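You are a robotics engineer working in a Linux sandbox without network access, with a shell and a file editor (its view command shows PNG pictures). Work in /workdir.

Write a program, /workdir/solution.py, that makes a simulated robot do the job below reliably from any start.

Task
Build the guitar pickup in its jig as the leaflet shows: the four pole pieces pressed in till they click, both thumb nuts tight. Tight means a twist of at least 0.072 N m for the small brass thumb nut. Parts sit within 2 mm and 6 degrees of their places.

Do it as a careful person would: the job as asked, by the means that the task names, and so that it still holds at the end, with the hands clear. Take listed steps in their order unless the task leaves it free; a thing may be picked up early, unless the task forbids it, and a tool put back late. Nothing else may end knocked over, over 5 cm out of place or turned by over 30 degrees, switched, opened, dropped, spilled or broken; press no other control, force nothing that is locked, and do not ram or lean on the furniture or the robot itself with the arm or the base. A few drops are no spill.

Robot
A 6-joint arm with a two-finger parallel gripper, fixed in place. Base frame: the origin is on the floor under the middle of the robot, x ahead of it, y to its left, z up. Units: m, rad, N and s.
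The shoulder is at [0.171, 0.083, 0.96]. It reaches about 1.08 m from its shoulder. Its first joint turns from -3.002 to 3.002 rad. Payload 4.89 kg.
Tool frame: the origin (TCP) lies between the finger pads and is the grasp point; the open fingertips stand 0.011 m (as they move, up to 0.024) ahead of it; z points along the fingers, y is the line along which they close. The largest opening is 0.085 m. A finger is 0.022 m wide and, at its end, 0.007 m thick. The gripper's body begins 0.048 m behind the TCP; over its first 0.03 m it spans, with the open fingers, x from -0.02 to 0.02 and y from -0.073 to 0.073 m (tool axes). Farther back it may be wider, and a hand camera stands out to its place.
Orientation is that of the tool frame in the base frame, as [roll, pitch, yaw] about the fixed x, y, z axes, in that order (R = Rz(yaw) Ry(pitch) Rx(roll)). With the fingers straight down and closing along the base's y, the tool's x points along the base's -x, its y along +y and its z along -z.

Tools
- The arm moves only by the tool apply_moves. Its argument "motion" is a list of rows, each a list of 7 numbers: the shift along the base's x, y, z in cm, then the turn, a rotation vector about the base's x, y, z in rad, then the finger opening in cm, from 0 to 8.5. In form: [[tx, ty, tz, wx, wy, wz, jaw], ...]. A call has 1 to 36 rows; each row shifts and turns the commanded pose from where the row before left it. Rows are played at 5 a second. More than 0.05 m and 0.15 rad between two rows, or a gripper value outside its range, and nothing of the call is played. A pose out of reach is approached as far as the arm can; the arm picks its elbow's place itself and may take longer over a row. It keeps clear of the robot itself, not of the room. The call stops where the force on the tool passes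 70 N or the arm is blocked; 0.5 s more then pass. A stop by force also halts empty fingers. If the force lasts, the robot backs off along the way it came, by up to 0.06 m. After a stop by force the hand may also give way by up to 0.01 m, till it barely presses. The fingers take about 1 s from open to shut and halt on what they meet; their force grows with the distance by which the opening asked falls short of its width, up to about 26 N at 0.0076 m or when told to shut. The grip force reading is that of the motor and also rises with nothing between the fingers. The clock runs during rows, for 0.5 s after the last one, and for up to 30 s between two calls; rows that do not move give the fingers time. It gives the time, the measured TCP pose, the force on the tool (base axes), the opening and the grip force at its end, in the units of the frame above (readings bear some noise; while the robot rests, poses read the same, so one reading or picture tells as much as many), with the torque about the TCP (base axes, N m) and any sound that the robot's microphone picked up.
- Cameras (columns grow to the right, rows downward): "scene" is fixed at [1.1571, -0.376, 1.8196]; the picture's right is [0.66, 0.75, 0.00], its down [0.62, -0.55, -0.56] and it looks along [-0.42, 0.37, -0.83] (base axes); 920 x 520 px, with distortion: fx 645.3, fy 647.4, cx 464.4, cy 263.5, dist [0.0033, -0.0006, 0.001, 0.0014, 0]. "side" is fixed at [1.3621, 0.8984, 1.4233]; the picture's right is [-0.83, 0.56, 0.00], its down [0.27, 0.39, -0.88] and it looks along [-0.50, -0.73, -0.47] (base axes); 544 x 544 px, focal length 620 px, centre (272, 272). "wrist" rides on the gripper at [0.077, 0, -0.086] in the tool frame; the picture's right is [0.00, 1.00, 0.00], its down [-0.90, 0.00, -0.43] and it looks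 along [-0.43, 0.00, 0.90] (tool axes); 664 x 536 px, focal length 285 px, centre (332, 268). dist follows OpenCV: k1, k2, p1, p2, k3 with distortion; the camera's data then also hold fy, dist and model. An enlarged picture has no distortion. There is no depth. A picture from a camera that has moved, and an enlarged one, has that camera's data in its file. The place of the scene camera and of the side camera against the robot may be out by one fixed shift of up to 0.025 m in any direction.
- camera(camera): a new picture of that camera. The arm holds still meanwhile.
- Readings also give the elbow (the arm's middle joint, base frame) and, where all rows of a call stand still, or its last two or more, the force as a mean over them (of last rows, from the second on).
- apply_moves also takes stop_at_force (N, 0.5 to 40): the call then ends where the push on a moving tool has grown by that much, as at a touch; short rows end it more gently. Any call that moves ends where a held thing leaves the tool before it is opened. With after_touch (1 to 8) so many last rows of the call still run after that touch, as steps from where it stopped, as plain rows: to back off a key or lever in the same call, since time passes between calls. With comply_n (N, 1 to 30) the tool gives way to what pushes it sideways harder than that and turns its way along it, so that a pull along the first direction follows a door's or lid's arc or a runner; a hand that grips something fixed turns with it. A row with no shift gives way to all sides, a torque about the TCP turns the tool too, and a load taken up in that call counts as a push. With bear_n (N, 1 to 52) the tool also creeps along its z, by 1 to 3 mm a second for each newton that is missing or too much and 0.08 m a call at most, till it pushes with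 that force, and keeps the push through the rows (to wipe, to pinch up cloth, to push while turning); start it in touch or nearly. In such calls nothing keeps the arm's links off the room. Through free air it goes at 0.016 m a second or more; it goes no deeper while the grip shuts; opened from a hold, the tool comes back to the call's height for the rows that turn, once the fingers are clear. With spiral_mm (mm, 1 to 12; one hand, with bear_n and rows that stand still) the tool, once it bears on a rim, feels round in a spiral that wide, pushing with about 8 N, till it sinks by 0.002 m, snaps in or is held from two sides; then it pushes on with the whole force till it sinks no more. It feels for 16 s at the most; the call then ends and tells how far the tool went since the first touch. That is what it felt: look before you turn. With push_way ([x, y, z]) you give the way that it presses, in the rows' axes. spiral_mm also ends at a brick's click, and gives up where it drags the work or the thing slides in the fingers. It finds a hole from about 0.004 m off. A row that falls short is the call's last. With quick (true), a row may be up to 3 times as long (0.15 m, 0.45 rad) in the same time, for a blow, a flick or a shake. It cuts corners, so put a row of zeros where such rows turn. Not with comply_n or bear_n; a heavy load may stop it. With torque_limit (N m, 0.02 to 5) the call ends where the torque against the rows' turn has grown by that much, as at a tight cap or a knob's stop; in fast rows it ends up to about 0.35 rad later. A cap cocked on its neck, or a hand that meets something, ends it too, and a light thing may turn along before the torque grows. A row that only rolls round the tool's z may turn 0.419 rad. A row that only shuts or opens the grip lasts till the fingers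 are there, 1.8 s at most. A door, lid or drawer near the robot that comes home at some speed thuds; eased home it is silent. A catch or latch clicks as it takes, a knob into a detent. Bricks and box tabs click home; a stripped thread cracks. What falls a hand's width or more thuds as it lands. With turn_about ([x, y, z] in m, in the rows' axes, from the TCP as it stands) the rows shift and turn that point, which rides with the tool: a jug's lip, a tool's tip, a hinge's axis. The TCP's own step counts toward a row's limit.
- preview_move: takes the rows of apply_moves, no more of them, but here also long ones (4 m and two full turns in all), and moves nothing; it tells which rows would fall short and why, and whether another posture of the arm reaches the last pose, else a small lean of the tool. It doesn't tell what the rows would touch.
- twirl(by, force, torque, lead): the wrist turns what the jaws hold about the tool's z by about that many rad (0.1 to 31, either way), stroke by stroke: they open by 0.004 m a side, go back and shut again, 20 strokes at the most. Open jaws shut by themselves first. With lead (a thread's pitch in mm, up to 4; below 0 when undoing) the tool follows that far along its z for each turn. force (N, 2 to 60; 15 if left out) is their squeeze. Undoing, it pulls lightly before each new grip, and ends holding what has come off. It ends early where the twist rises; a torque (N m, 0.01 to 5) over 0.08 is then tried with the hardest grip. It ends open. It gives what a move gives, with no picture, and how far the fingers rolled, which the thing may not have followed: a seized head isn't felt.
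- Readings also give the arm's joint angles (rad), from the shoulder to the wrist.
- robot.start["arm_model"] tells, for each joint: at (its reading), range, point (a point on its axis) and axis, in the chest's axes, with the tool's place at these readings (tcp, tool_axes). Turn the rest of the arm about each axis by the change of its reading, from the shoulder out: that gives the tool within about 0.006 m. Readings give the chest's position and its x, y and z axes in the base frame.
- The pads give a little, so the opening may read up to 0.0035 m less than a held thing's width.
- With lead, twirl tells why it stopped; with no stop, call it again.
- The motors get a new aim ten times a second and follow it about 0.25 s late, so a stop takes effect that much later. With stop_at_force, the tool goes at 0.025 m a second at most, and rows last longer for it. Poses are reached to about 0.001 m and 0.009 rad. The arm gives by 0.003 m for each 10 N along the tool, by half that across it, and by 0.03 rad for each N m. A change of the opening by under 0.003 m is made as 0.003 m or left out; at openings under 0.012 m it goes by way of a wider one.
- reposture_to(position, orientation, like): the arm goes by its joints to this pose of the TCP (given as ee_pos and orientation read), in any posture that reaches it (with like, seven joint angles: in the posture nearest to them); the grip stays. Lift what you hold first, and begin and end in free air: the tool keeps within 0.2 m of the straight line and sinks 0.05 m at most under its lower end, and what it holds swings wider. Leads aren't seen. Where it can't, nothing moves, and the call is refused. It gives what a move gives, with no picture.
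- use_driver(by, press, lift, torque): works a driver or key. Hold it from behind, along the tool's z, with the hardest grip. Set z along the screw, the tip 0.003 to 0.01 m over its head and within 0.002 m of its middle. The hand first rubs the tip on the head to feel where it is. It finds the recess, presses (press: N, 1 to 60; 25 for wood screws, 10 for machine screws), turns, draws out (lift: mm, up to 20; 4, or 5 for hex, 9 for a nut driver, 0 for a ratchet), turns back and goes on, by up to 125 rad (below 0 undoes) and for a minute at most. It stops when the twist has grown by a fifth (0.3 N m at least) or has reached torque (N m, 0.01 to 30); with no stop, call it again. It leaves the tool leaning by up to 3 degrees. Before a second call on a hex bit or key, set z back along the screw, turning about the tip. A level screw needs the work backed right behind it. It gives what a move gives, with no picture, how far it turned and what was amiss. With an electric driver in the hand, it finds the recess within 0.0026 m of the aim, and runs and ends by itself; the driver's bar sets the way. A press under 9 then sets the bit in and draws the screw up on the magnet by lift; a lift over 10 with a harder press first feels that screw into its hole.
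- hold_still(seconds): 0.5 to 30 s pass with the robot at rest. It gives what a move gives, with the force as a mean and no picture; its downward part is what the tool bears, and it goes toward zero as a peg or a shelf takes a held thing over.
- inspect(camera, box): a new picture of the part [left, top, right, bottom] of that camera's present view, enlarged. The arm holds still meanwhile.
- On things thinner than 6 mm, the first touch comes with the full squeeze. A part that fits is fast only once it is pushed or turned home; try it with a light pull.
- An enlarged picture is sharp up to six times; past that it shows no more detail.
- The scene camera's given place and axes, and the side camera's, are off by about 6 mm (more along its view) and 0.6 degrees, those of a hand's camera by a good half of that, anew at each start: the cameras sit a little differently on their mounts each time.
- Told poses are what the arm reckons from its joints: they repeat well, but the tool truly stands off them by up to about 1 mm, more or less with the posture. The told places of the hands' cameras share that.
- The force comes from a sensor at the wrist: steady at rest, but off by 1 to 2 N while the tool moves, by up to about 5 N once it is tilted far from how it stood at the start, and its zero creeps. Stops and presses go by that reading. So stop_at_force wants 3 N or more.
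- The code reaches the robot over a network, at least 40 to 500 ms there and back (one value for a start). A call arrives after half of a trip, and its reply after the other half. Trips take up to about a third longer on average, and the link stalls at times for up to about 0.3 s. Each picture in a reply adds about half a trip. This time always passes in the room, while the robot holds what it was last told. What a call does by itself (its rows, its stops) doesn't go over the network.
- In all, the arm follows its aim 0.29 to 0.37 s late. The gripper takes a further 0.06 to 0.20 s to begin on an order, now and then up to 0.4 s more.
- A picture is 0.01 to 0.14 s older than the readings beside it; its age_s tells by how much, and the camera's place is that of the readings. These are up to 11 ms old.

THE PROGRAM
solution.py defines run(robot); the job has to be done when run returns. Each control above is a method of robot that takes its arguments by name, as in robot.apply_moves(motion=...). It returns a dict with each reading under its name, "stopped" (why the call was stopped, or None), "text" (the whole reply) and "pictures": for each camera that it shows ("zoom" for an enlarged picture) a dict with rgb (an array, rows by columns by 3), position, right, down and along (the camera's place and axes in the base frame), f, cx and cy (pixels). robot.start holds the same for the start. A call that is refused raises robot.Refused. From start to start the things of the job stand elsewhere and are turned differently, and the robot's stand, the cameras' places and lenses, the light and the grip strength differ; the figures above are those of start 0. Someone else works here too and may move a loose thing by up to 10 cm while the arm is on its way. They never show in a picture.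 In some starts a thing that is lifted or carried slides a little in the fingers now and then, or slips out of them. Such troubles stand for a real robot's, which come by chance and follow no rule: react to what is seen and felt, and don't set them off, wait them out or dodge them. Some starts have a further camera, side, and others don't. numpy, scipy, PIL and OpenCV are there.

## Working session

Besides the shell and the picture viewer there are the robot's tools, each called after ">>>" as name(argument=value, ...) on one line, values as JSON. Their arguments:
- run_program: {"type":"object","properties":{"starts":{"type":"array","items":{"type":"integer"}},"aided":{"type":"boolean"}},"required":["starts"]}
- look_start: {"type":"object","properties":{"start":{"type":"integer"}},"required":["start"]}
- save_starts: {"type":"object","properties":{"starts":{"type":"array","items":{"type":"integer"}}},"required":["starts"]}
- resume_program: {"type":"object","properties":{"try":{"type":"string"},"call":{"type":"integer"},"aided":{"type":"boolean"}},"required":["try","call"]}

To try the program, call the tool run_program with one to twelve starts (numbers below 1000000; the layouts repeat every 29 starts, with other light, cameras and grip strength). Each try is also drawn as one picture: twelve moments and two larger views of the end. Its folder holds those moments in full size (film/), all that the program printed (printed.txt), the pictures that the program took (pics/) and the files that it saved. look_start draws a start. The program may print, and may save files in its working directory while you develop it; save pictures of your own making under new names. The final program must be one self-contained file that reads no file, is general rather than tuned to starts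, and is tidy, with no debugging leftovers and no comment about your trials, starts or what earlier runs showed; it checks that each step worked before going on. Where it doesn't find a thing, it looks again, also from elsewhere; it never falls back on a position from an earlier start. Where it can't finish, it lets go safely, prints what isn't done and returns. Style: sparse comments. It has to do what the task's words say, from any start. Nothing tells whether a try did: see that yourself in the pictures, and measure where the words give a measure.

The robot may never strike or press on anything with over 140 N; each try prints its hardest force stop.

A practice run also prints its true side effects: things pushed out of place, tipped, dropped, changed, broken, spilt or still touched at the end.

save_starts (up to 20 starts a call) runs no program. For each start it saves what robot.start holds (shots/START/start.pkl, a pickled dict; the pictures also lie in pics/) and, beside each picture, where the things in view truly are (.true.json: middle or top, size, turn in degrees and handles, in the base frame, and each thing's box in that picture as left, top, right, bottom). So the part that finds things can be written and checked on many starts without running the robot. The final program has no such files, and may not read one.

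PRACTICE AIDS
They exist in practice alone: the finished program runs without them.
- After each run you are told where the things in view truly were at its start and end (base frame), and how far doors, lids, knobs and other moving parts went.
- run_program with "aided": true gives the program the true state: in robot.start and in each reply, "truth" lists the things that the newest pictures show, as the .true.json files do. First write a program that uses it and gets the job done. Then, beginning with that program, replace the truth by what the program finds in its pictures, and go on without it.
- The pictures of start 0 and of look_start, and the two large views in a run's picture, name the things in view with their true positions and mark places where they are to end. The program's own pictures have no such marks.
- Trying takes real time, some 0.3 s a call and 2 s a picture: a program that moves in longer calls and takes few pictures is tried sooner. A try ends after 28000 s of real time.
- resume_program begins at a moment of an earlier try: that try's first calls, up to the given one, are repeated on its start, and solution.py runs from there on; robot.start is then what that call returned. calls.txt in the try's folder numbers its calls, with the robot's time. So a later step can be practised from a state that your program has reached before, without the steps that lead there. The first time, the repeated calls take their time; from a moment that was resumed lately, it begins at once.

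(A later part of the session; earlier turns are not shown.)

```bash
cd /workdir && cat src/g_scene.py src/h_grasp.py
```

```text
# ---------------------------------------------------------------- what is on the bench

class Thing:
    def __init__(self, kind, at, racked=False, fallen=False):
        self.kind, self.shape, self.pose = kind, SHAPES[kind], at
        self.loose, self.racked, self.fallen = kind not in FIXTURES, racked, fallen

    @property
    def cloud(self):
        return carry(self.pose, self.shape.cloud)

    @property
    def middle(self):
        return carry(self.pose, self.shape.middle)

    def lies_under(self, other):
        """Whether the other thing reaches over this one."""
        mine, its = carry(self.pose, self.shape.body), other.cloud
        apart, nearest = cKDTree(mine[:, :2]).query(its[:, :2])
        over = apart < 1.5
        return over.sum() > 2 and np.median(its[over, 2] - mine[nearest[over], 2]) > 1


Snapshot = collections.namedtuple('Snapshot', 'views things')


class Scene:
    COUNTS = {'jig': 1, 'rack': 1, 'base': 1, 'fibre': 1, 'ring': 1, 'cover': 1, 'coil': 1, 'nut': 2, 'rest': 3, 'pole': 4}

    def __init__(self):
        self.things, self.bench, self.plan, self.bare = [], None, None, None
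        self.clutter = self.bumps = np.empty((0, 3))

    def all(self, kind):
        return [thing for thing in self.things if thing.kind == kind]

    def missing(self, kind):
        return self.COUNTS[kind] - len(self.all(kind))

    def solids(self, *without):
        return [(thing.shape, thing.pose) for thing in self.things if thing not in without]

    def points(self, *without):
        return np.vstack([thing.cloud for thing in self.things if thing not in without] + [np.empty((0, 3))])

    def obstacles(self, near, *without):
        points = np.vstack([self.points(*without), self.bumps])
        return points[np.linalg.norm(points[:, :2] - near[:2], axis=1) < 140]

    def relief(self, floor, spread, *without):
        """A function that tells the height of the floor or the things within spread of some places."""
        tops = np.vstack([self.points(*without), self.bumps, np.zeros(3)])
        corner = tops[:, :2].min(0) - 16
        heights = np.full(((tops[:, :2].max(0) - corner) // 2).astype(int) + 9, float(floor))

        def cells(points):
            return tuple(np.clip((points[:, :2] - corner) // 2, 0, np.subtract(heights.shape, 1)).astype(int).T)

        np.maximum.at(heights, cells(tops), tops[:, 2])
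        heights = ndimage.maximum_filter(ndimage.grey_closing(heights, 2), spread + 1)
        return lambda points: heights[cells(points)]

    def roof(self, floor, *without):
        """A function that tells how far some points have to rise to pass over the floor and the things."""
        height = self.relief(floor, 6, *without)
        return lambda points: (height(points) - points[:, 2]).max()

    def rack_places(self):
        return [self.all('rack')[0].pose @ pose((x, 0, POLE_IN_RACK)) for x in RACK_X]

    def known(self, kind, T, *without):
        middle = carry(T, SHAPES[kind].middle)
        return any(norm(thing.middle - middle) < thing.shape.radius / 2 for thing in self.all(kind) if thing not in without)

    def search(self, plan, kinds):
        """Adds the missing things of these kinds where they stand the right way up."""
        for kind in filter(self.missing, kinds):
            floor, spare = (6, 1) if kind in PLATES else (0, 3)
            scores, yaws = plan.scores(kind, 0, floor, np.vstack([self.points(), self.clutter]))
            matches = [match_near(kind, plan.guess(kind, 0, floor, cell, yaws[cell]), plan.views, self.bench, self.solids())
                       for cell in plan.peaks(scores, self.missing(kind) + spare, SHAPES[kind].radius / 3)]
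            for found in sorted(matches, key=lambda found: -found.score):
                if convincing(kind, found) and self.missing(kind) and not self.known(kind, found.pose):
                    self.things.append(Thing(kind, found.pose))

    def seek(self, kind, views, lo, hi, *without):
        """Where a part may lie, any way up and on top of anything."""
        small, solids, points = kind in ROUND, self.solids(*without), self.points(*without)
        plan = Plan(views, self.bench, lo, hi, .75 if small else 1.5, solids)
        heights = points[:, 2] - self.bench
        top = heights[((points[:, :2] > lo) & (points[:, :2] < hi)).all(1)].max(initial=0)
        floors = [floor for floor in ((0, 8, 12, 18, 24, 30, 35) if small else (0, 9, 20, 33)) if floor < top + 2]
        matches = []
        for roll in LIES[kind]:
            maps = []
            for floor in floors:
                scores, yaws = plan.scores(kind, roll, floor, np.vstack([points[heights > floor + 3], self.clutter]))
                borne = not floor or plan.distance_from(points[heights > floor - 4]) < SHAPES[kind].radius
                maps.append((scores - .2 * (1 - borne), yaws))
            scores, yaws = np.array(maps).swapaxes(0, 1)
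            for cell in plan.peaks(scores.max(0), 3, SHAPES[kind].radius / 3):
                for level in np.argsort(-scores[:, cell[0], cell[1]])[:2]:
                    guess = plan.guess(kind, roll, floors[level], cell, yaws[level][cell])
                    matches.append(match_near(kind, guess, views, self.bench, solids))
        return matches

    def pole_places(self, lo, hi):
        """The two ends of a pole piece, for each way in which it may stand, lie or lean."""
        under, beside = (self.relief(self.bench, spread) for spread in (0, 4))
        places = np.mgrid[lo[0]:hi[0]:2, lo[1]:hi[1]:2].reshape(2, -1).T
        places = np.c_[places, under(places)]
        ends = [(places, places + 26 * UP)]
        for yaw in np.arange(24) * math.pi / 12:
            level = np.array([math.cos(yaw), math.sin(yaw), 0])
            if yaw < 3:
                ends.append((places + 3 * UP - 13 * level, places + 3 * UP + 13 * level))
            for pitch in (0, .2, .4, .6, .85, 1.1, 1.35):
                feet, axis = places + 3 * math.cos(pitch) * UP, level * math.cos(pitch) + UP * math.sin(pitch)
                feet = feet[np.any([beside(feet + run * axis) > feet[:, 2] + run * axis[2] - 3.5 for run in (8, 16, 24)], 0)
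                            & (feet[:, 2] + 99 * pitch > self.bench + 5)]
                feet = feet[np.all([under(feet + run * axis) < feet[:, 2] + run * axis[2] for run in (8, 16, 24)], 0)]
                ends.append((feet, feet + 26 * axis))
        return np.concatenate(ends, 1)

    def stray_poles(self, before, after, lo, hi):
        """A pole piece looks too like its surroundings, so it is sought where the pictures have changed.
        Gives, for each such place, how well a pole piece explains the change and the likeliest poses."""
        changes = [view.changes_since(earlier) for view, earlier in zip(after.views, before.views)]

        def evidence(points):
            seen = np.array([view.sees(points) for view in after.views])
            values = [ndimage.map_coordinates(change, np.moveaxis(view.project(points), -1, 0)[::-1], order=0)
                      for view, change in zip(after.views, changes)]
            return (np.sqrt(np.clip(values, 0, 1)) * seen).sum(0) / np.maximum(seen.sum(0), 1.3)

        def explain(thing):
            for view, change in zip(after.views, changes):
                change *= view.beside(thing.cloud)

        for thing in before.things:
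            if thing.kind == 'pole' and not self.known('pole', thing.pose):
                yield 1 - evidence(carry(thing.pose, np.outer((12, 16, 20, 24), UP))).mean(), [thing.pose]
        for things, others in ((before.things, after.things), (after.things, before.things)):
            for thing in things:
                if not any(other.kind == thing.kind and abs(other.cloud - thing.cloud).max() < 2 for other in others):
                    explain(thing)
        grid = np.mgrid[lo[0]:hi[0]:3, lo[1]:hi[1]:3, 3:36:8].reshape(3, -1).T + self.bench * UP
        for _ in range(5):
            spot = grid[evidence(grid).argmax()]
            feet, heads = self.pole_places(spot[:2] - 28, spot[:2] + 28)
            scores = np.mean([evidence(feet + share * (heads - feet)) for share in np.linspace(.08, .92, 6)], 0)
            score, poses = scores.max(), []
            for _ in range(40):
                k = scores.argmax()
                poses.append(tidied('pole', pose(feet[k], turn_between(UP, unit(heads[k] - feet[k])))))
                scores[np.linalg.norm(np.c_[feet - feet[k], heads - heads[k]], axis=1) < 4] = 0
            yield score, poses
            explain(Thing('pole', poses[0]))
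            grid = grid[np.linalg.norm(grid - spot, axis=1) > 10]

    def note_clutter(self, marks, cell=6.):
        """Roofs over whatever else stands up from the bench, a little wider than its marks show it."""
        marks = marks[(abs(marks[:, 2] - self.bench - 160) < 130) & (abs(marks[:, :2]) < 1400).all(1)]
        marks = marks[cKDTree(self.points()[:, :2]).query(marks[:, :2])[0] > 20]
        marks = np.unique(np.round(marks / cell), axis=0) * cell
        marks = marks[cKDTree(marks).query_ball_point(marks, 25, return_length=True) >= 4]
        if len(marks):
            corner = marks[:, :2].min(0) - 15 * cell
            cells = np.round((marks[:, :2] - corner) / cell).astype(int)
            roof = np.zeros(cells.max(0) + 16)
            np.maximum.at(roof, tuple(cells.T), marks[:, 2])
            roof = ndimage.grey_closing(roof, 13)
            distance, nearest = ndimage.distance_transform_edt(roof == 0, cell, return_indices=True)
            covered = distance <= 20
            places, heights = np.argwhere(covered) * cell + corner, roof[tuple(nearest)][covered] + 8 - self.bench
            self.clutter = np.vstack([np.c_[places, self.bench + heights * share] for share in (1, .67, .33)])

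    def note_bumps(self, views):
        """Notes the edges that stand up beside the known things, where two of the views agree on them."""
        edges = [view.raised_edges([other for other in views if other is not view], self.bench) for view in views]
        points = np.vstack([some[cKDTree(more).query(some)[0] < 2.5] for some, more in itertools.permutations(edges, 2)])
        strange = cKDTree(self.points() * (1, 1, .5)).query(points * (1, 1, .5))[0] > 6
        self.bumps = np.unique(np.round(points[strange] + 3 * UP), axis=0)

    def note_bare(self, plan):
        """The bench is also bare among the known things, and where it is only stained."""
        among = cv2.convexHull(np.int32(plan.cells(self.points())[::-1]).T)
        bare = cv2.fillConvexPoly(plan.bare().astype(np.uint8), among, 1)
        patches, _ = ndimage.label(bare == 0)
        self.plan, self.bare = plan, (bare > 0) | (np.bincount(patches.ravel())[patches] * plan.cell ** 2 < 1300)

    def bare_around(self, part):
        return self.bare[self.plan.cells(part.cloud[:, None, :2] + circle(80))].all()

    def raise_by(self, rise):
        self.bench += rise
        self.clutter = self.clutter + rise * UP
        for thing in self.things:
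            thing.pose = shifted(thing.pose, rise * UP)

    def free_spots(self, half_length, room, near, *without):
        """Places and yaws where a thing can lie on the bare bench with room around it, the best first."""
        plan = self.plan
        space = np.minimum(plan.distance_from(np.vstack([self.points(*without), self.bumps])),
                           ndimage.distance_transform_edt(np.pad(self.bare, 1))[1:-1, 1:-1] * plan.cell + 10)
        places = plan.grid[::7, ::7].reshape(-1, 2)
        aloof = cKDTree(np.vstack([self.clutter, np.zeros(3)])[:, :2]).query(places)[0]
        spots = []
        for yaw in np.arange(4) * math.pi / 4:
            along = np.outer(np.linspace(-half_length, half_length, 7), (math.cos(yaw), math.sin(yaw)))
            least = space[plan.cells(places[:, None] + along)].min(1)
            cost = (np.linalg.norm(places - near[:2], axis=1) + 8 * np.maximum(room + 10 - least, 0)
                    + 30 * np.maximum(room - least, 0) + 3 * np.maximum(140 - aloof, 0))
            spots += [(c, *place, yaw) for c, place in zip(cost[least > room - 8], places[least > room - 8])]
        return (pose((x, y, self.bench), (0, 0, yaw)) for _, x, y, yaw in sorted(spots))


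# ---------------------------------------------------------------- choosing a grip

# A grip on the part at pose. The hand comes along the way, over the last stretch slowly, and may fall short by spare;
# if grounded, it goes on till the fingers touch what lies under them.
Grip = collections.namedtuple('Grip', 'cost tool pose hold shut wide way stretch spare grounded direct')


def in_fingers(held, hold, most=.13):
    """A part's pose in the tool frame once the pads have centred it and, if it stands nearly so, squared it."""
    frame = held @ hold.frame
    centre = carry(frame, (0, 0, -hold.height / 2))
    square = turn_between(frame[:3, 1], np.array([0, np.sign(frame[1, 1]), 0]))
    if norm(square) < most:
        centre = centre - frame[:3, 0] * centre[0] * frame[0, 0]
        held = turned(held, square, centre)
    return shifted(held, (0, -centre[1], 0))


def placings(held, seat):
    """The two hand poses that put a held part in its place, the handier first."""
    return sorted((seat @ pose(turn=(0, 0, turn)) @ inv(held) for turn in (0, math.pi)),
                  key=lambda T: abs(yaw_and_lean(T)[0] - .3))


def footprint(tool, wide):
    """Where the fingertips and the knuckles stand over the bench."""
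    tip = tip_reach(wide)
    return carry(tool, [(0, side * (wide / 2 + out), tip - back) for side in (1, -1) for out, back in ((3, 0), (25, 40))])[:, :2]


def spins(part, period):
    """The poses of a part that look alike."""
    if part.kind in ROUND and nearest_lie(part.kind, part.pose) != QUARTER:
        return [part.pose @ pose(turn=(0, 0, spin)) for spin in np.arange(0, period - .1, math.pi / 12)]
    return [part.pose]


def hand_attitudes(part, awkward):
    """Ways to hold the hand over a part, from square to it to upright: its pose, the hold, that one's frame, the hand's turn."""
    for T, hold, flip in itertools.product(spins(part, math.pi), HOLDS[part.kind], (0, math.pi)):
        frame = T @ hold.frame @ pose(turn=(0, 0, flip))
        if frame[2, 2] > .6:
            roll, pitch = math.atan2(frame[2, 1], frame[2, 2]), math.asin(frame[2, 0])
            rolls = {round(roll * share / .02) * .02 for share in (0, .25, .5, .75, 1)}
            pitches = {round(pitch * share / .04) * .04 for share in (0, .5, 1)} | ({-.5, -.25, .25, .5} if awkward else set())
            for r, p in itertools.product(rolls, pitches):
                yield T, hold, frame, frame @ pose(turn=(-r, 0, 0)) @ pose(turn=(0, p, 0)) @ DOWN


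class Planner:
    def __init__(self, robot):
        self.arm, self.scene = Arm(robot), Scene()
        self.failures, self.blocked = [], []

    def brushes(self, T, margin, gap=Arm.OPEN):
        """Whether the hand or the wrist comes that near to the clutter."""
        clutter = self.scene.clutter
        joints = np.vstack([self.arm.wrist(T)[1], T[:3, 3] - 160 * T[:3, 2]])
        return headroom(T, clutter, gap, gap, margin) < 0 or cdist(joints, clutter).min(initial=999) < 50 + margin

    def crowding(self, T, gap):
        """A cost for coming near the clutter."""
        return sum(cost for _, cost in itertools.takewhile(lambda entry: self.brushes(T, entry[0], gap), ((30, 1), (15, 2), (5, 3), (0, 99))))

    def repetition(self, tool, wide):
        """A cost for coming down where the hand met something before."""
        return sum(2.5 * np.maximum(1 - cdist(places, footprint(tool, wide)).min(1) / 20, 0).sum() for places in self.blocked)

    def can_place(self, kind, hold, held, seat, points):
        """The hand pose that puts a held part in its place, if there is room for the hand."""
        if abs((held @ hold.frame)[1, 1]) < .995:
            return None
        slack = .2 if kind in ROUND else SEATS[kind].slack - .8
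        for tool in placings(held, seat):
            if (tool[2, 2] < -.93 and self.arm.can_take(shifted(tool, UP * (SEATS[kind].rim + 5)), self.scene.bench)
                    and headroom(tool, points, hold.width, hold.width + 6, .2) > -slack):
                return tool
        return None

    def tipping_grips(self, part, rise_over):
        """Grips with a leaning hand, which can then turn a toppled round part by a right angle."""
        lie, bench = nearest_lie(part.kind, part.pose), self.scene.bench
        if (part.kind, lie) not in CORNERS or abs(tilt_of(part.pose) - lie) > .05 or lowest(part.shape, part.pose) > bench + 1.5:
            return
        hold = HOLDS[part.kind][1]
        ends = [end_for_end('pole', part.pose)] if part.kind == 'pole' else []
        for T in spins(part, 2 * math.pi) + ends:
            tool = (T @ pose(CORNERS[part.kind, lie], (-lie, 0, 0)) @ hand_pose((0, 0, 0), -QUARTER, (TIPPING_LEAN, 0, 0))
                    @ pose((11, 0, -tip_reach(hold.width))))
            wide = hold.width + 8
            if (all(self.arm.can_take(shifted(tool, rise * UP), bench) for rise in (0, 60))
                    and rise_over(hand_points(tool, hold.width, wide)) < 1 and not self.brushes(tool, 30)):
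                cost = .25 * abs(yaw_and_lean(tool)[0]) + self.repetition(tool, wide)
                yield Grip(cost, tool, T, hold, hold.width, wide, -UP, hold.width + 6, 1.5, lie == QUARTER, False)

    def plain_grips(self, part, seat, without, awkward):
        """Grips from above. Those that also serve to put the part in its place cost less."""
        arm, scene = self.arm, self.scene
        points = scene.obstacles(part.middle, part, *without)
        failed = [hold for place, hold in self.failures if norm(place - part.middle) < 8]
        at_seat = scene.obstacles(seat[:3, 3], part, *without) if seat is not None else None
        for T, hold, frame, attitude in hand_attitudes(part, awkward):
            count, step = (hold.half_length // 5 + 2 * awkward, 4.8) if hold.half_length >= 10 else (5 * awkward, 2.4)
            for offset in np.arange(-count, count + 1) * step:
                centre = carry(frame, (offset, 0, -hold.height / 2))
                tool = shifted(attitude, centre - attitude[:3, 3]) @ pose((0, 0, -tip_reach(hold.width)))
                tool = arm.within_reach(tool, about=centre)
                yaw, lean = yaw_and_lean(tool)
                if norm(lean) > .75 or not arm.can_take(tool, scene.bench):
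                    continue
                local = inv(tool) @ frame
                along = np.arange(max(-hold.half_length, offset - 10), min(hold.half_length, offset + 10) + .1)
                brims = [carry(local, np.c_[along, 0 * along + side * hold.width / 2, 0 * along])[:, 2] for side in (1, -1)]
                askew = math.acos(min(abs(local[1, 1]), 1))
                shut = hold.width * math.cos(askew) + hold.height * math.sin(askew)
                wanted = np.max(brims) + hold.depth - tip_reach(shut)
                for play, margin, risk in ((3.5, 2.5, 0), (2.8, 1.2, .5), (1.7, .6, 1.2)):
                    wide = min(shut + 2 * play, Arm.OPEN)
                    to_bench = (hand_points(tool, shut, wide)[:, 2].min() - scene.bench) / -tool[2, 2]
                    depth = min(wanted, to_bench - .2, headroom(tool, points, shut, wide, margin) - .5)
                    bite = min(np.clip(tip_reach(shut) + depth - brim, 0, hold.height).sum() for brim in brims)
                    bite /= min(21, 2 * hold.half_length + 1)
                    if bite < 1.1:
                        continue
                    final = tool @ pose((0, 0, depth))
                    held = in_fingers(inv(final) @ T, hold)
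                    direct = seat is not None and self.can_place(part.kind, hold, held, seat, at_seat) is not None
                    cost = (hold.cost + risk + 3 * (1 - bite / hold.height) + 5 * max(2.2 - bite, 0) + .035 * abs(offset)
                            + 5 * askew + 2 * abs(local[2, 0]) + .25 * abs(yaw - .3) + 2 * max(abs(yaw) - 2.3, 0)
                            + self.crowding(final, wide) + self.repetition(final, wide) + 2.5 * (not direct) + 2.5 * failed.count(hold))
                    stretch = tip_reach(shut) + depth - np.min(brims) + 7 + (hold.width / 2 if part.kind in ROUND else 0)
                    yield Grip(cost, final, T, hold, shut, wide, final[:3, 2], stretch, bite - 1.2, depth < wanted - .3, direct)
                    if depth > wanted - .3:
                        break

    def best_grip(self, part, seat, without=()):
        grips = list(self.tipping_grips(part, self.scene.roof(self.scene.bench, part, *without)))
        for awkward in (False, True):
            if min((grip.cost for grip in grips), default=99) > (7 if awkward else 2.5):
                grips += self.plain_grips(part, seat, without, awkward)
        return min((grip for grip in grips if grip.cost < 99), key=lambda grip: grip.cost, default=None)

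    def way_to_slide(self, part):
        """Where the shut fingertips can bear on a part alone, and the shift that takes it farthest from other things."""
        arm, scene, cloud = self.arm, self.scene, part.cloud
        points = np.vstack([scene.obstacles(part.middle, part), scene.clutter, np.zeros(3)])
        neighbours, yaws = cKDTree(points[:, :2]), np.arange(-8, 8) * math.pi / 8

        def room(shift):
            passed = cloud[::4, None, :2] + np.outer((.3, .6, 1), shift[:2])
            return np.minimum(neighbours.query(passed)[0], 15).mean() + 10 * scene.bare[scene.plan.cells(passed)].mean()

        shift, options = max((22 * np.array([math.cos(yaw), math.sin(yaw), 0]) for yaw in yaws), key=room), []
        for yaw, share in itertools.product(yaws[abs(yaws) < 2.3], (0, .15, .3)):
            above = arm.within_reach(hand_pose(part.middle + share * shift + 24 * UP, yaw), about=part.middle)
            tool = above @ pose((0, 0, min(headroom(above, cloud, 0, 0, .1), 30)))
            spare = min(headroom(shifted(tool, k * shift), points, 0, 0, 1) for k in (0, .5, 1))
            if spare > .5:
                options.append((self.crowding(tool, 0) + .25 * abs(yaw - .3) + share - min(spare, 4) / 2, tool))
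        return min(options, key=lambda option: option[0], default=(0, None))[1], shift

    def grip_or_hindrance(self, part, seat):
        """The best grip on a part, and the loose thing, if any, that had better be put aside first."""
        places = [part.middle] + ([] if seat is None else [seat[:3, 3]])
        others = [thing for thing in self.scene.things if thing.loose and thing is not part and not thing.racked
                  and cdist([thing.middle], places).min() < thing.shape.radius + part.shape.radius + 15]
        others = sorted((thing for thing in others if not thing.lies_under(part)), key=lambda thing: cdist(thing.cloud, places).min())
        for thing in filter(part.lies_under, others):
            return None, thing
        grip = self.best_grip(part, seat)
        if others and (grip is None or grip.cost > 7 or seat is not None and part.fallen and not grip.direct):
            for without in [[thing] for thing in others] + [others]:
                freed = self.best_grip(part, seat, without)
                if freed and (grip is None or freed.cost < grip.cost - 2):
                    return grip, without[0]
        return grip, None
```

```bash
cd /workdir && cat src/i_look.py src/j_hand.py
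```

```text
# ---------------------------------------------------------------- getting about and looking

SHIFTS = ((0, 0), (-40, 60), (50, -60), (-50, -110), (40, 110))


class Looker(Planner):
    SURVEY = 1195.

    def __init__(self, robot):
        super().__init__(robot)
        self.part = self.hold = self.held = self.jig = None
        self.stack, self.lost, self.before = [], [], None

    def seat_of(self, kind, x):
        foot = self.stack[0].pose if self.stack else self.jig.pose @ pose((0, 0, JIG_FLOOR))
        return foot @ pose((x, 0, SEATS[kind].height))

    def route(self, start, end):
        """The poses to pass, raised to where the hand and its load clear what lies between them, and their nearness to clutter."""
        arm, scene = self.arm, self.scene
        rise_over = scene.roof(scene.bench + (18 if self.part else 38), self.part)
        outline = hand_points(np.eye(4), min(arm.gap, arm.jaw), max(arm.gap, arm.jaw))
        if self.part:
            outline = np.vstack([outline, carry(self.held, self.part.shape.cloud)])

        def passed(stops):
            for A, B in zip(stops, stops[1:]):
                change = difference(B, A)
                yield from (between(A, B, share) for share in np.linspace(0, 1, 2 + int(norm(change[:2]) / 8 + norm(change[3:]) * 12)))

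        ways = [[start, end]]
        if self.jig:
            hub = [hand_pose((*self.jig.pose[:2, 3] - (55, 20), T[2, 3]), np.clip(yaw_and_lean(T)[0], -2.3, 2.3)) for T in (start, end)]
            ways.append([start, *hub, end])
        tried = []
        for stops in ways:
            level = max(T[2, 3] + rise_over(carry(T, outline)) for T in passed(stops)) + 8
            stops = [arm.within_reach(shifted(T, UP * max(level - T[2, 3], 0))) for T in stops]
            nearness = [self.crowding(T, arm.jaw) for T in passed(stops)]
            tried.append((max(nearness), stops))
            if max(nearness) <= max(nearness[0], nearness[-1], 1):
                break
        return min(tried, key=lambda entry: entry[0])[1]

    def travel(self, target, jaw=None):
        """Goes up, across and down; past clutter it turns over the jig first."""
        arm = self.arm
        before, arm.jaw = arm.jaw, arm.jaw if jaw is None else float(jaw)
        first, *stops = self.route(arm.aim, target)
        if norm(first[:3, 3] - arm.aim[:3, 3]) > 1:
            jaw, arm.jaw = arm.jaw, before
            arm.go(first, step=15)
        for stop in stops:
            arm.go(stop, jaw=jaw, step=45 if not self.part else 12 if self.part.kind in ROUND else 20)
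        if norm(stops[-1][:3, 3] - target[:3, 3]) > 1:
            arm.go(target, step=15)

    def close_views(self, point, width, yaw, rise=80.):
        """Two pictures from close by, with the camera along the yaw where there is room."""
        arm, rise_over, options = self.arm, self.scene.roof(self.scene.bench), []
        for turn, back in itertools.product(wrap(yaw, math.pi / 6) + np.arange(-4, 5) * math.pi / 6, (0, 30, 60)):
            poses = [arm.within_reach(hand_pose(point + rise * UP, turn) @ pose((back, side, 0))) for side in (26, -26)]
            cost = (abs(wrap(turn - yaw, math.pi)) + .1 * abs(turn - .3) + back / 100 + 9 * (abs(turn) > 2.3)
                    + sum(3 * norm(yaw_and_lean(T)[1]) + 2 * self.crowding(T, Arm.OPEN) for T in poses))
            options.append((cost, poses))
        A, B = sorted(min(options, key=lambda option: option[0])[1], key=lambda T: norm(T[:3, 3] - arm.aim[:3, 3]))
        lift = UP * max(0, *(rise_over(hand_points(between(A, B, k / 4), Arm.OPEN, Arm.OPEN)) + 8 for k in range(5)))
        self.travel(arm.within_reach(shifted(A, lift)), Arm.OPEN)
        if arm.gap < Arm.OPEN - 1:
            arm.set_jaw(Arm.OPEN)
        first = arm.look(point, width)
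        arm.go(arm.within_reach(shifted(B, lift)))
        return [first, arm.look(point, width)]

    def views_around(self, place, width):
        point = np.r_[place[:2], self.scene.bench + 15]
        return [view for yaw in (.3, .3 + QUARTER) for view in self.close_views(point, width, yaw, 125)]

    def high_views(self, stations, width):
        """Pictures from high above; a station is where the hand stands and what it looks at."""
        arm, views = self.arm, []
        for (x, y), point in stations:
            if arm.aim[2, 3] < self.SURVEY - 50:
                self.travel(hand_pose((*self.jig.pose[:2, 3] - (110, 20), self.SURVEY - 120)))
                arm.go(arm.within_reach(shifted(arm.aim, 120 * UP)))
            arm.go(arm.within_reach(hand_pose((x, y, self.SURVEY))), jaw=Arm.OPEN)
            views.append(arm.look(point, width))
        return views

    def tiles(self, shift=(0, 0)):
        x, y, _ = self.jig.pose[:3, 3] + (*shift, 0)
        return self.high_views([((min(x - back, 760), y + side), (x - 35, y + side * .9, self.scene.bench))
                                for back, side in ((110, 190), (190, 60), (100, -70), (180, -200))], 440)

    def side_views(self, widths):
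        """Pictures of the rack and the jig from three sides, from the same places each time."""
        arm, middle, views = self.arm, self.jig.pose[:3, 3] - (55, 0, 0), []
        for yaw, height in ((0, 150), (-1.5, 130), (1.5, 130)):
            self.travel(arm.within_reach(hand_pose(middle + (20, 0, height), yaw)), Arm.OPEN)
            views += [arm.look(middle - 10 * np.array([math.cos(yaw), math.sin(yaw), 0]), width) for width in widths]
        return views

    def watch(self):
        return Snapshot(self.side_views((330, 999)), [Thing(thing.kind, thing.pose) for thing in self.scene.things])

    def work_area(self):
        return self.jig.pose[:2, 3] + (-250, -370), self.jig.pose[:2, 3] + (190, 330)

    def gauge(self, views):
        """Sets the camera's mount and the bench's height from the marks that the views share; returns these."""
        pairs = landmarks(views)
        self.arm.mount = calibrate(pairs)
        for view in views:
            view.remount(self.arm.mount)
        marks, misses = triangulate(pairs, self.arm.mount)
        marks = marks[abs(misses) < .4]
        self.scene.bench = commonest_height(marks, 1.5)
        return marks

    def find_jig(self):
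        scene, views = self.scene, []
        self.arm.go(hand_pose((*self.arm.tool[:2, 3], self.SURVEY)))
        for ahead, width in ((0, 640), (-70, 520), (50, 520)):
            views += self.high_views([((x + ahead, y), (790 + ahead, y, self.SURVEY - 335)) for x, y in
                                      zip(itertools.cycle((690, 730)), np.linspace(-240, 400, 6) + ahead)], width)
            self.gauge(views)
            scene.search(Plan(views[-6:], scene.bench, (580, -330), (1060, 370)), ['jig'])
            if scene.things:
                self.jig = scene.things.pop()
                return views
        raise GiveUp('the jig was not found')

    def survey(self):
        arm, scene = self.arm, self.scene
        views = self.find_jig()
        tiles = self.tiles()
        arm.go(hand_pose((min(self.jig.pose[0, 3] - 55, 740), self.jig.pose[1, 3], self.SURVEY - 35)))
        marks = self.gauge(views + tiles + self.side_views([330]))
        plan = self.take_stock(tiles, self.work_area())
        for shift in SHIFTS[1:]:
            if scene.missing('jig') or scene.missing('rack'):
                self.take_stock(self.tiles(shift), self.work_area())
        if scene.missing('jig') or scene.missing('rack'):
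            raise GiveUp('the jig and the rack were not found')
        self.jig = scene.all('jig')[0]
        scene.things += [Thing('pole', T, racked=True) for T in scene.rack_places()]
        scene.note_clutter(marks)
        scene.note_bare(plan)
        self.touch_bench()
        self.find_missing(SHIFTS[1])

    def touch_bench(self):
        """Pictures can't tell how far along the fingers the camera sits; two like touches of the bench do."""
        arm, scene = self.arm, self.scene
        touches = []
        for spot in scene.free_spots(0, 22, self.jig.pose[:3, 3] - (55, 0, 0)):
            if len(touches) < 5 and all(norm(spot[:2, 3] - touch[:2]) > 15 for touch in touches):
                tips = hand_pose(spot[:3, 3] + tip_reach(0) * UP, .8)
                self.travel(arm.within_reach(shifted(tips, 55 * UP)), 0)
                arm.set_jaw(0)
                met = arm.feel(shifted(tips, -25 * UP), step=4)
                touches.append(arm.tool[:3, 3] - tips[2, 3] * UP)
                alike = [touch[2] for touch in touches if abs(touch[2] - touches[-1][2]) < 1.2]
                if met and len(alike) > 1:
                    scene.raise_by(np.mean(alike))
                    arm.mount = shifted(arm.mount, -np.mean(alike) * UP)
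                    return
        raise GiveUp('the bench was not felt')

    def check_stock(self, views):
        """Counts the loose parts as lost that the views should show and don't."""
        scene = self.scene
        for part in [thing for thing in scene.things if thing.loose and thing.kind != 'pole']:
            shown = [view for view in views if view.sees(part.cloud).mean() > .9]
            if shown and not convincing(part.kind, match_near(part.kind, part.pose, shown, scene.bench, scene.solids(part)), part.fallen):
                self.forget(part)

    def take_stock(self, views, area, but=None):
        """Brings the list of things up to date with the views of an area."""
        plan = Plan(views, self.scene.bench, *area)
        self.check_stock(views)
        self.scene.search(plan, [kind for kind in Scene.COUNTS if kind not in ('pole', but)])
        return plan

    def forget(self, part):
        self.scene.things.remove(part)
        self.lost.append(part)

    def fail(self, part, reason, hold=None):
        """Remembers where a part could not be taken, and has it looked for anew."""
        self.failures.append((part.middle, hold))
        self.forget(part)
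        raise Trouble(reason.format(NAMES[part.kind]))

    def doubt(self, kind, T):
        """How much less a match counts for the failures at its place."""
        middle = carry(T, SHAPES[kind].middle)
        return .12 * sum(norm(middle - place) < 8 for place, _ in self.failures)

    def leads(self, kind, last, shift):
        """Looks for a lost part, around where it was last or over the whole bench. Gives scores with poses to try."""
        scene = self.scene
        if kind == 'pole':
            return list(scene.stray_poles(self.before, self.watch(), *self.work_area()))
        if last is None:
            views, area = self.tiles(shift), self.work_area()
        else:
            views, area = self.views_around(last, 330), (last[:2] - 115, last[:2] + 115)
        self.take_stock(views, area, kind)
        matches = scene.seek(kind, views, *area) + [match_near(kind, self.seat_of(kind, x), views, scene.bench, scene.solids())
                                                    for x in (STUD_X if kind == 'nut' else [0])]
        return [(found.score + found.colour / 2 - .15, [found.pose]) for found in matches]

    def search_again(self, kind, last=None, shift=(0, 0)):
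        """Follows up the best leads to a lost part from close by."""
        scene, tried = self.scene, []
        leads = [lead for lead in self.leads(kind, last, shift) if lead[0] > (.42 if kind == 'pole' else .3)]
        for _, poses in sorted(leads, key=lambda lead: self.doubt(kind, lead[1][0]) - lead[0]):
            part = Thing(kind, poses[0], fallen=True)
            if len(tried) < 3 and not scene.known(kind, part.pose) and all(norm(part.middle - place) > 8 for place in tried):
                tried.append(part.middle)
                if self.locate(part, poses):
                    scene.things.append(part)
                    return
                self.failures.append((tried[-1], None))

    def find_missing(self, shift):
        for kind in filter(self.scene.missing, ('base', 'coil', 'fibre', 'cover', 'ring', 'nut')):
            self.search_again(kind, shift=shift)

    def locate(self, part, guesses=()):
        """Measures a loose part from close by; tells whether it is there."""
        scene, kind, middle = self.scene, part.kind, part.middle
        width, others = 2.2 * part.shape.radius + 45, scene.solids(part)
        if part.racked:
            match = fit(part.shape, part.pose, self.close_views(middle, width, QUARTER, 62), FINE, UPRIGHT, others)
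            part.pose = match.pose
            return match.score > .3
        if kind == 'pole':
            views = [view for turn in (0, QUARTER) for view in self.close_views(middle, width, yaw_of(part.pose) + turn, 75)]
            matches = [match_pole(guesses or [part.pose], views, scene.bench, others)]
        else:
            views = self.close_views(middle, width, .3 if kind in ROUND else yaw_of(part.pose))
            matches = [match_near(kind, part.pose, views, scene.bench, others)]
            if guesses or matches[0].score < .6 or not convincing(kind, matches[0]):
                reach = part.shape.radius + 15
                matches += scene.seek(kind, views, middle[:2] - reach, middle[:2] + reach, part)
        matches = [found for found in matches if convincing(kind, found, part.fallen) and not scene.known(kind, found.pose, part)]
        if matches:
            part.pose = max(matches, key=lambda found: found.score + found.colour / 2 - min(self.doubt(kind, found.pose), .15)).pose
        return bool(matches)


# ---------------------------------------------------------------- taking and putting down

class Handler(Looker):
    def advance(self, target, grip, spare):
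        """Feels its way toward a part; tells whether the fingers touch. Where they do so too early is remembered."""
        arm = self.arm
        met = arm.feel(target)
        if met and (target[:3, 3] - arm.tool[:3, 3]) @ grip.way > spare:
            self.blocked.append(footprint(grip.tool, grip.wide))
            raise Trouble('a finger met something beside the part')
        return met

    def pick(self, part, grip, wary):
        arm, scene = self.arm, self.scene
        rise_over = scene.roof(scene.bench)
        starts = [shifted(grip.tool, -back * grip.way) for back in ((65, 80) if wary else (38, 50, 65, 80))]
        start = next((T for T in starts if rise_over(hand_points(T, grip.wide, grip.wide)) < -2), starts[-1])
        self.travel(arm.within_reach(start), grip.wide)
        if abs(arm.gap - grip.wide) > 1:
            arm.set_jaw(grip.wide)
        near = shifted(grip.tool, -grip.stretch * grip.way)
        if wary or part.fallen:
            self.advance(near, grip, 3)
        arm.go(near, step=10)
        view = arm.look(part.middle, 2.2 * part.shape.radius + 30)
        spinning = part.kind in ROUND and nearest_lie(part.kind, part.pose) != QUARTER
        match = fit(part.shape, grip.pose, [view], FINE, UPRIGHT if spinning else STEADY, scene.solids(part))
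        if match.score < .25 or norm(match.pose[:3, 3] - grip.pose[:3, 3]) > 2.5:
            self.fail(part, 'the {} has moved')
        target, part.pose = match.pose @ inv(grip.pose) @ grip.tool, match.pose
        beyond = 1.5 * grip.grounded
        if self.advance(shifted(target, beyond * grip.way), grip, grip.spare + beyond):
            arm.go(shifted(arm.aim, -.5 * grip.way))
        arm.set_jaw(0)
        if not max(grip.hold.width - 4, 1.2) < arm.gap < grip.shut + 4:
            arm.set_jaw(grip.wide)
            self.fail(part, 'the fingers missed the {}', grip.hold)
        self.part, self.hold, self.held = part, grip.hold, in_fingers(inv(arm.tool) @ part.pose, grip.hold)
        part.racked = False
        arm.go(arm.within_reach(shifted(arm.aim, 14 * UP)), step=4)
        self.check_held()

    def holds_part(self):
        return self.part is not None and self.arm.gap > max(self.hold.width - 4, 1.2)

    def check_held(self):
        """Measures how the part sits in the fingers."""
        arm, part = self.arm, self.part
        if not self.holds_part():
            raise Trouble('the part slipped out of the fingers')
        view = arm.look(carry(arm.tool @ self.held, part.shape.middle), 2.4 * part.shape.radius + 25)
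        edge_on = part.kind in ROUND or self.hold.half_length > 5 * self.hold.width
        leeway = np.array((3, .3, .1, .002, .002, .002) if edge_on else (3, .5, 1.5, .05, .2, .05))
        match = fit(part.shape, view.tool @ self.held, [view], FINE + (.4, .4), leeway, axes=view.tool[:3, :3])
        if match.score < .55 and not edge_on:
            starts = [turned(shifted(held, (x, 0, 0)), (0, pitch, 0)) for held in (self.held, in_fingers(self.held, self.hold, 1))
                      for x, pitch in itertools.product((0, 4, -4, 8, -8), (0, .15, -.15, .3, -.3))]
            match = best([match] + [fit(part.shape, view.tool @ T, [view], COARSE + FINE, leeway * (2, 2, 2, 4, 2, 2),
                                        axes=view.tool[:3, :3]) for T in starts])
        held = inv(view.tool) @ match.pose
        drift = held[0, 3] - self.held[0, 3]
        if part.kind in ROUND and drift > .6:
            # To the camera, a slide down the fingers looks like a shift toward it.
            sight = carry(held, part.shape.middle) - arm.mount[:3, 3]
            held = shifted(held, -sight * drift / sight[0])
        self.held, part.pose = held, view.tool @ held

    def let_go(self):
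        arm, part = self.arm, self.part
        part.pose, self.part = arm.tool @ self.held, None
        arm.set_jaw(arm.gap + 6)
        arm.go(arm.within_reach(arm.aim @ pose((0, 0, -22))), step=6)

    def ways_to_lie(self):
        """How the held part can be let go on the bench, the right way up first: its pose then, and once it has settled."""
        kind, gap = self.part.kind, self.arm.gap
        for lie in LIES[kind]:
            alike = {lie, -lie} | ({math.pi - lie, lie - math.pi} if kind in REVERSIBLE else set())
            options = []
            for roll, more in itertools.product(alike, set(np.linspace(-1, 1, 23) * TIPS[kind])):
                T = resting(kind, roll + more)
                tool = T @ inv(self.held)
                sunk = max(.5 - hand_points(tool, gap, gap + 6)[:, 2].min(), 0)
                if tool[2, 2] < -math.cos(1.1) and sunk < (3.5 if kind in ROUND else 14):
                    options.append((15 * abs(more) + sunk, shifted(T, sunk * UP), resting(kind, roll)))
            if options:
                yield min(options, key=lambda option: option[0])[1:]

    def where_to_lay(self):
        """The hand's pose over a free piece of the bench, and the held part's pose once it lies there."""
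        arm, scene, part = self.arm, self.scene, self.part
        rise_over = scene.roof(scene.bench, part)
        half_width = part.shape.hi[1]
        room = 36 if part.kind in ROUND else half_width + 16
        for released, settled in self.ways_to_lie():
            spots = scene.free_spots(part.shape.hi[0] - half_width, room, part.middle, part)
            for spot, turn in itertools.product(itertools.islice(spots, 1500), (0, math.pi)):
                spot = spot @ pose(turn=(0, 0, turn))
                tool, laid = spot @ released @ inv(self.held), Thing(part.kind, tidied(part.kind, spot @ settled))
                if (norm(spot[:2, 3] - part.middle[:2]) > 20 and abs(yaw_and_lean(tool)[0]) < 2.3
                        and all(arm.can_take(T, scene.bench) for T in (tool, shifted(tool, 40 * UP), hand_pose(spot[:3, 3] + 70 * UP)))
                        and rise_over(hand_points(tool, arm.gap, arm.gap + 6)) < .5 and not self.brushes(tool, 30)
                        and (part.kind not in ROUND or tilt_of(laid.pose) < .1 or any(self.tipping_grips(laid, rise_over)))):
                    return tool, laid.pose
        scene.bumps = scene.bumps[:0]
        raise Trouble(f'there is no room to put the {NAMES[part.kind]} down')

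    def set_down(self):
        """Lays the held part on the bench, as nearly the right way up as the hand can turn it."""
        arm, scene, part = self.arm, self.scene, self.part
        for within in ((2.5, 4, 15) if part.kind in ROUND else (11, 15, 15)):
            tool, settled = self.where_to_lay()
            self.travel(shifted(tool, 20 * UP))
            arm.feel(shifted(tool, -8 * UP), step=1.5)
            part.pose = arm.tool @ self.held
            if arm.tool[2, 3] - tool[2, 3] < within:
                self.let_go()
                part.pose, part.fallen = settled, True
                return
            scene.bumps = np.vstack([scene.bumps, part.cloud[::10]])
        raise Trouble(f'the {NAMES[part.kind]} did not come down on the bench')

    def slide_clear(self, part):
        arm, (tool, shift) = self.arm, self.way_to_slide(part)
        if tool is not None:
            self.travel(arm.within_reach(tool @ pose((0, 0, -60))), 0)
            arm.set_jaw(0)
            if arm.feel(tool @ pose((0, 0, 8))) and norm(arm.tool[:3, 3] - tool[:3, 3]) < 10:
                arm.drag(shift)
            arm.go(arm.within_reach(arm.aim @ pose((0, 0, -30))), step=6)

    def take(self, part, seat=None, depth=0):
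        """Picks a part up, after putting aside what lies on it or leaves the fingers no room."""
        scene = self.scene
        if not self.locate(part):
            self.fail(part, 'the {} is no longer where it was')
        wary = bool(self.blocked) or part.fallen and not scene.bare_around(part)
        if wary:
            scene.note_bumps(self.views_around(part.middle, 2 * part.shape.radius + 170))
        grip, in_way = self.grip_or_hindrance(part, seat)
        if grip is None and in_way is None and len(scene.bumps):
            scene.bumps = scene.bumps[:0]
            grip, in_way = self.grip_or_hindrance(part, seat)
        if in_way and depth < 3:
            self.take(in_way, None, depth + 1)
            self.set_down()
            return self.take(part, seat, depth + 1)
        if grip is None:
            self.slide_clear(part)
            self.fail(part, 'there was no room to grip the {}')
        self.pick(part, grip, wary)
```

```bash
cd /workdir && cat src/k_job.py; cat build.py; cat x_slip.py
```

```text
# ---------------------------------------------------------------- the job

STEPS = ([('base', 0)] + [('pole', x) for x in POLE_X] + [(kind, 0) for kind in ('coil', 'fibre', 'cover', 'ring')]
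         + [('nut', x) for x in STUD_X])
NUDGES = ((0, 0), (0, 0), (.6, 0), (-.6, 0), (0, .6), (0, -.6), (1.2, 0), (-1.2, 0), (0, 1.2), (0, -1.2))

# The twists asked for while a nut is run down (the last ones allow for a weak grip), and for a last pull.
TWISTS, LAST_TWIST, PITCH = (.12,) * 5 + (.095,) * 2, .15, .7


def sits(part, seat, height=1.5):
    """Whether a part lies in its place, or no more than that height over it."""
    miss = part.middle - carry(seat, part.shape.middle)
    askew = 0 if part.kind in ROUND else wrap(yaw_of(part.pose) - yaw_of(seat), math.pi)
    return (norm(miss[:2]) < (3.5 if part.kind == 'nut' else 2) and -2 < miss[2] < height and abs(askew) < .1
            and tilt_of(part.pose) < (.2 if part.kind in ROUND else .06))


class Job(Handler):
    def stack_views(self, x=0., width=170):
        return self.close_views(carry(self.jig.pose, (x, 0, 20)), width, yaw_of(self.jig.pose), 46)

    def follow_base(self, views):
        """The base plate has some play in the jig; it is measured by itself or by what hides it."""
        top = ([part for part in self.stack if part.kind in ('base', 'cover', 'ring')] or [self.jig])[-1]
        starts = [top.pose @ pose((0, y, 0), (0, 0, turn)) for y in (0, -1.5, 1.5) for turn in (0, -.03, .03)]
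        match = best(fit(top.shape, T, views, FINE + FINE[3:], LEVEL / 4, self.scene.solids(top)) for T in starts)
        if match.score > .25:
            top.pose = match.pose
        if self.stack:
            self.stack[0].pose = pose((*top.pose[:2, 3], self.stack[0].pose[2, 3]), (0, 0, yaw_of(top.pose)))

    def stud_seat(self, x):
        seat = self.seat_of('nut', x)
        match = fit(SHAPES['stud'], seat, self.stack_views(x, 70), FINE[1:], UPRIGHT / 3)
        return match.pose if match.score > .3 and norm(match.pose[:3, 3] - seat[:3, 3]) < 1.5 else seat

    def next_part(self, kind, seat):
        """The loose part of a kind that lies nearest to the seat, once the lost parts have been looked for."""
        scene = self.scene
        for _ in range(6):
            if self.lost and scene.missing((lost := self.lost.pop()).kind):
                self.search_again(lost.kind, lost.middle)
        for shift in SHIFTS + SHIFTS[:1]:
            parts = [thing for thing in scene.all(kind) if thing.loose]
            if parts:
                return min(parts, key=lambda part: norm(part.middle - seat[:3, 3]))
            self.search_again(kind, shift=shift)
        raise GiveUp(f'the {NAMES[kind]} was not found')

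    def clear_seat(self, part, seat):
        """Puts aside the loose things that lie where the part or the fingers have to go."""
        for thing in [thing for thing in self.scene.things if thing.loose and thing is not part]:
            if (abs(carry(inv(seat), thing.cloud)[:, :2]) < part.shape.hi[:2] + (3, 14)).all(1).any():
                self.take(thing)
                self.set_down()

    def placing(self, seat):
        part = self.part
        return self.can_place(part.kind, self.hold, self.held, seat, self.scene.obstacles(seat[:3, 3], part))

    def fetch(self, part, seat):
        """Takes a part so that it can go into its place, laying it down and turning it over as often as that takes."""
        for _ in range(5):
            self.take(part, seat)
            if self.placing(seat) is not None:
                return
            self.set_down()
        raise Trouble(f'no grip serves to fit the {NAMES[part.kind]}')

    def lower_onto(self, seat):
        """Lowers the held part into its place, feeling about where it stands on the rim."""
        arm, part = self.arm, self.part
        guide = SEATS[part.kind]
        self.travel(shifted(self.placing(seat), UP * (guide.rim + 8)))
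        for nudge in NUDGES:
            self.check_held()
            goal = self.placing(seat)
            if goal is None:
                raise Trouble(f'the {NAMES[part.kind]} sits badly in the fingers')
            goal = shifted(goal, seat[:3, :2] @ nudge)
            hover = shifted(goal, UP * (guide.rim + 2.5))
            arm.settle(hover, carry(self.held, [(x, 0, 0) for x in (part.shape.lo[0], part.shape.hi[0])]), .3)
            arm.feel(shifted(arm.aim, -UP * (guide.rim + 4)), 4 if part.kind in ROUND else 5)
            if arm.tool[2, 3] - goal[2, 3] < guide.slack:
                return
            arm.go(shifted(arm.aim, UP * (hover[2, 3] + 3 - arm.aim[2, 3])), step=6)
        raise Trouble(f'the {NAMES[part.kind]} did not go in')

    def press_home(self, seat):
        """Presses a pole piece till it clicks: in the grip, then with the shut fingertips."""
        arm = self.arm
        for force in (15, 20):
            if not arm.heard('snap'):
                arm.feel(shifted(arm.aim, -12 * UP), force, 1.5)
        self.let_go()
        if not arm.heard('snap'):
            top = hand_pose(carry(seat, (0, 0, SHAPES['pole'].hi[2] + tip_reach(0))), wrap(yaw_of(seat), math.pi))
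            self.travel(arm.within_reach(shifted(top, 10 * UP)), 0)
            arm.set_jaw(0)
            arm.feel(shifted(top, -25 * UP), 40, 1.5)
            arm.go(shifted(top, 12 * UP), step=6)
        if not arm.heard('snap'):
            raise Trouble('the pole piece did not click')

    def screw_down(self, part, seat):
        """Turns a nut until it is tight, centring the hand on the stud now and then."""
        arm, hold = self.arm, HOLDS['nut'][0]
        lowest_grip = hand_pose(carry(seat @ hold.frame, (0, 0, tip_reach(hold.width) - hold.depth)), 1.2)
        height = part.pose[2, 3] - seat[2, 3]
        self.travel(shifted(lowest_grip, 20 * UP), hold.width + 10)
        arm.set_jaw(hold.width + 10)
        for twist in TWISTS:
            arm.settle(shifted(lowest_grip, UP * np.clip(height - 1.5, 0, 3)), [(0, 0, 20)], .4)
            stop = arm.twirl(12, twist, PITCH)
            height -= 12 * PITCH / 2 / math.pi
            if 'torque asked' in stop or 'on nothing' in stop:
                break
        tight = 'torque asked' in stop
        if tight:
            arm.settle(lowest_grip, [(0, 0, 20)], .4)
            arm.twirl(1, LAST_TWIST, PITCH)
        arm.go(shifted(arm.aim, 20 * UP), step=6)
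        if not tight:
            self.forget(part)
            raise Trouble('the thumb nut did not come tight')

    def confirm(self, part, seat, x):
        """Looks whether a part sits in its place; returns the views."""
        views = self.stack_views(x, 100 if part.kind == 'nut' else 170)
        starts = (seat, part.pose, shifted(part.pose, seat[:3, 3] - part.pose[:3, 3]))
        match = best(fit(part.shape, T, views, COARSE + FINE, FREE / 4, self.scene.solids(part)) for T in starts)
        part.pose = tidied(part.kind, match.pose)
        if match.score < .3 or not sits(part, seat):
            self.forget(part)
            raise Trouble(f'the {NAMES[part.kind]} is not in its place')
        return views

    def install(self, kind, x, again):
        seat, views = self.seat_of(kind, x), None
        if kind == 'pole' and not again and not self.scene.missing(kind):
            self.before = self.watch()
        part = self.next_part(kind, seat)
        if kind == 'pole':
            there = self.arm.heard('snap')
        else:
            there = again and sits(part, seat, height=SEATS[kind].slack if kind == 'nut' else 1.5)
        if not there:
            self.clear_seat(part, seat)
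            if kind == 'base' or again:
                self.follow_base(self.stack_views(0, 200))
            seat = self.stud_seat(x) if kind == 'nut' else self.seat_of(kind, x)
            self.fetch(part, seat)
            self.lower_onto(seat)
            if kind == 'pole':
                self.press_home(seat)
            else:
                self.let_go()
        if kind == 'nut':
            self.screw_down(part, seat)
        if kind == 'nut' or kind != 'pole' and not there:
            views = self.confirm(part, seat, x)
        miss = part.middle - carry(seat, part.shape.middle)
        part.pose, part.loose = shifted(seat, (*miss[:2] * (kind != 'pole'), 0)), False
        self.stack.append(part)
        if kind != 'nut':
            self.follow_base(views or self.stack_views())

    def recover(self):
        """Gets the hand empty and clear."""
        arm = self.arm
        if self.part:
            self.part.pose = arm.tool @ self.held
        if self.holds_part():
            arm.go(arm.within_reach(shifted(arm.aim, 14 * UP)), step=4)
            self.check_held()
            return self.set_down()
        if self.part:
            self.forget(self.part)
            self.part = None
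        with contextlib.suppress(Trouble):
            arm.go(arm.within_reach(arm.aim @ pose((0, 0, -25))), step=6)

    def persist(self, kind, x):
        """Does a step, beginning it anew after each trouble."""
        done, self.arm.sounds, self.failures, self.blocked = len(self.stack), [], [], []
        for attempt in range(10):
            try:
                if attempt:
                    self.recover()
                if attempt in (3, 6):
                    self.check_stock(self.tiles())
                    self.find_missing(SHIFTS[attempt // 3])
                if len(self.stack) == done:
                    self.install(kind, x, attempt > 0)
                return
            except Trouble as trouble:
                print('Trying again:', trouble)
        raise GiveUp(f'the {NAMES[kind]} could not be fitted')

    def withdraw(self):
        try:
            if self.part:
                self.recover()
        except (Trouble, GiveUp):
            self.part = None
            self.arm.set_jaw(self.arm.gap + 8)
        if self.jig:
            self.travel(hand_pose((*self.jig.pose[:2, 3] - (130, 60), self.scene.bench + 200)), Arm.OPEN)


def run(robot):
    job = Job(robot)
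    try:
        job.survey()
        for kind, x in STEPS:
            job.persist(kind, x)
        print('The pickup is built.')
    except (Trouble, GiveUp, robot.Refused) as reason:
        print(f'Stopped: {reason}. Not fitted:', ', '.join(NAMES[kind] for kind, _ in STEPS[len(job.stack):]))
    try:
        job.withdraw()
    except (Trouble, robot.Refused) as reason:
        print('The arm could not withdraw:', reason)
import glob,sys
s=''.join(open(f).read() for f in sorted(glob.glob('/workdir/src/*.py')))
for f in sys.argv[1:]: s+=open('/workdir/'+f).read()
compile(s,'solution.py','exec'); open('/workdir/solution.py','w').write(s)


# ==== drop parts on purpose to exercise the recovery
_X = dict(rng=None, left=None, drops=0, busy=False)
P_DROP, P_TILT, MAX_DROPS = .85, .9, 3
KINDS = ('base', 'cover', 'coil')
_pick0 = Job.pick
def _pick1(self, part, grip):
    if _X['rng'] is None: _X['rng'] = np.random.default_rng(int(self.arm.robot.start['pictures']['wrist']['rgb'].sum()))
    _X['left'] = None
    _pick0(self, part, grip)
    r = _X['rng']
    if r.random() < P_DROP and _X['drops'] < MAX_DROPS and not part.fallen and (not KINDS or part.kind in KINDS):
        _X['left'] = int(r.integers(2, 24))
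Job.pick = _pick1
_play0 = Arm.play
def _play1(self, rows, **options):
    j = _L['job']
    if _X['left'] is None or not j or not j.part or options or self.jaw > 0:
        return _play0(self, rows, **options)
    if len(rows) <= _X['left']:
        _X['left'] -= len(rows)
        return _play0(self, rows, **options)
    n, _X['left'], r = _X['left'], None, _X['rng']
    _X['drops'] += 1
    if n: _play0(self, rows[:n])
    self.resync(); tilt = r.random() < P_TILT
    if tilt:
        a = r.uniform(0, 6.28) if j.part.kind in ROUND else r.choice([0, math.pi]); t = r.uniform(.5, 1.05)
        T = self.within_reach(shifted(self.aim, 16 * UP) @ pose(turn=(t * math.cos(a), t * math.sin(a), 0)))
        if self.can_take(T, j.scene.bench) and not j.brushes(T, 30):
            _play0(self, self.rows(shifted(self.aim, 16 * UP)) + self.rows(T))
    _say('#### DROP', j.part.kind, tilt, _p(self.tool @ j.held))
    self.jaw = min(self.gap + 14, 85); _play0(self, self.still(3))
    up = hand_pose(self.aim[:3, 3] + 10 * UP, yaw_and_lean(self.aim)[0])
    _play0(self, self.rows(self.within_reach(up)))
    self.jaw = 0.; _play0(self, self.still(1))
    _print(round(self.reply['t']), 'DROP', j.part.kind)
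    raise Trouble('dropped')
Arm.play = _play1
_run1 = run
def run(robot):
    _X.update(rng=None, left=None, drops=0)
    _run1(robot)
```

```bash
cd /workdir && mkdir -p v7 && cp src/*.py v7/ && python build.py && cp solution.py v7/solution_final.txt && wc -l solution.py && grep -n -E "_say|_L\[|truth|open\(|pickle" solution.py; free -m
```

```text
2029 solution.py
               total        used        free      shared  buff/cache   available
Mem:            3984         313        3711          13         167        3671
Swap:              0           0           0
```

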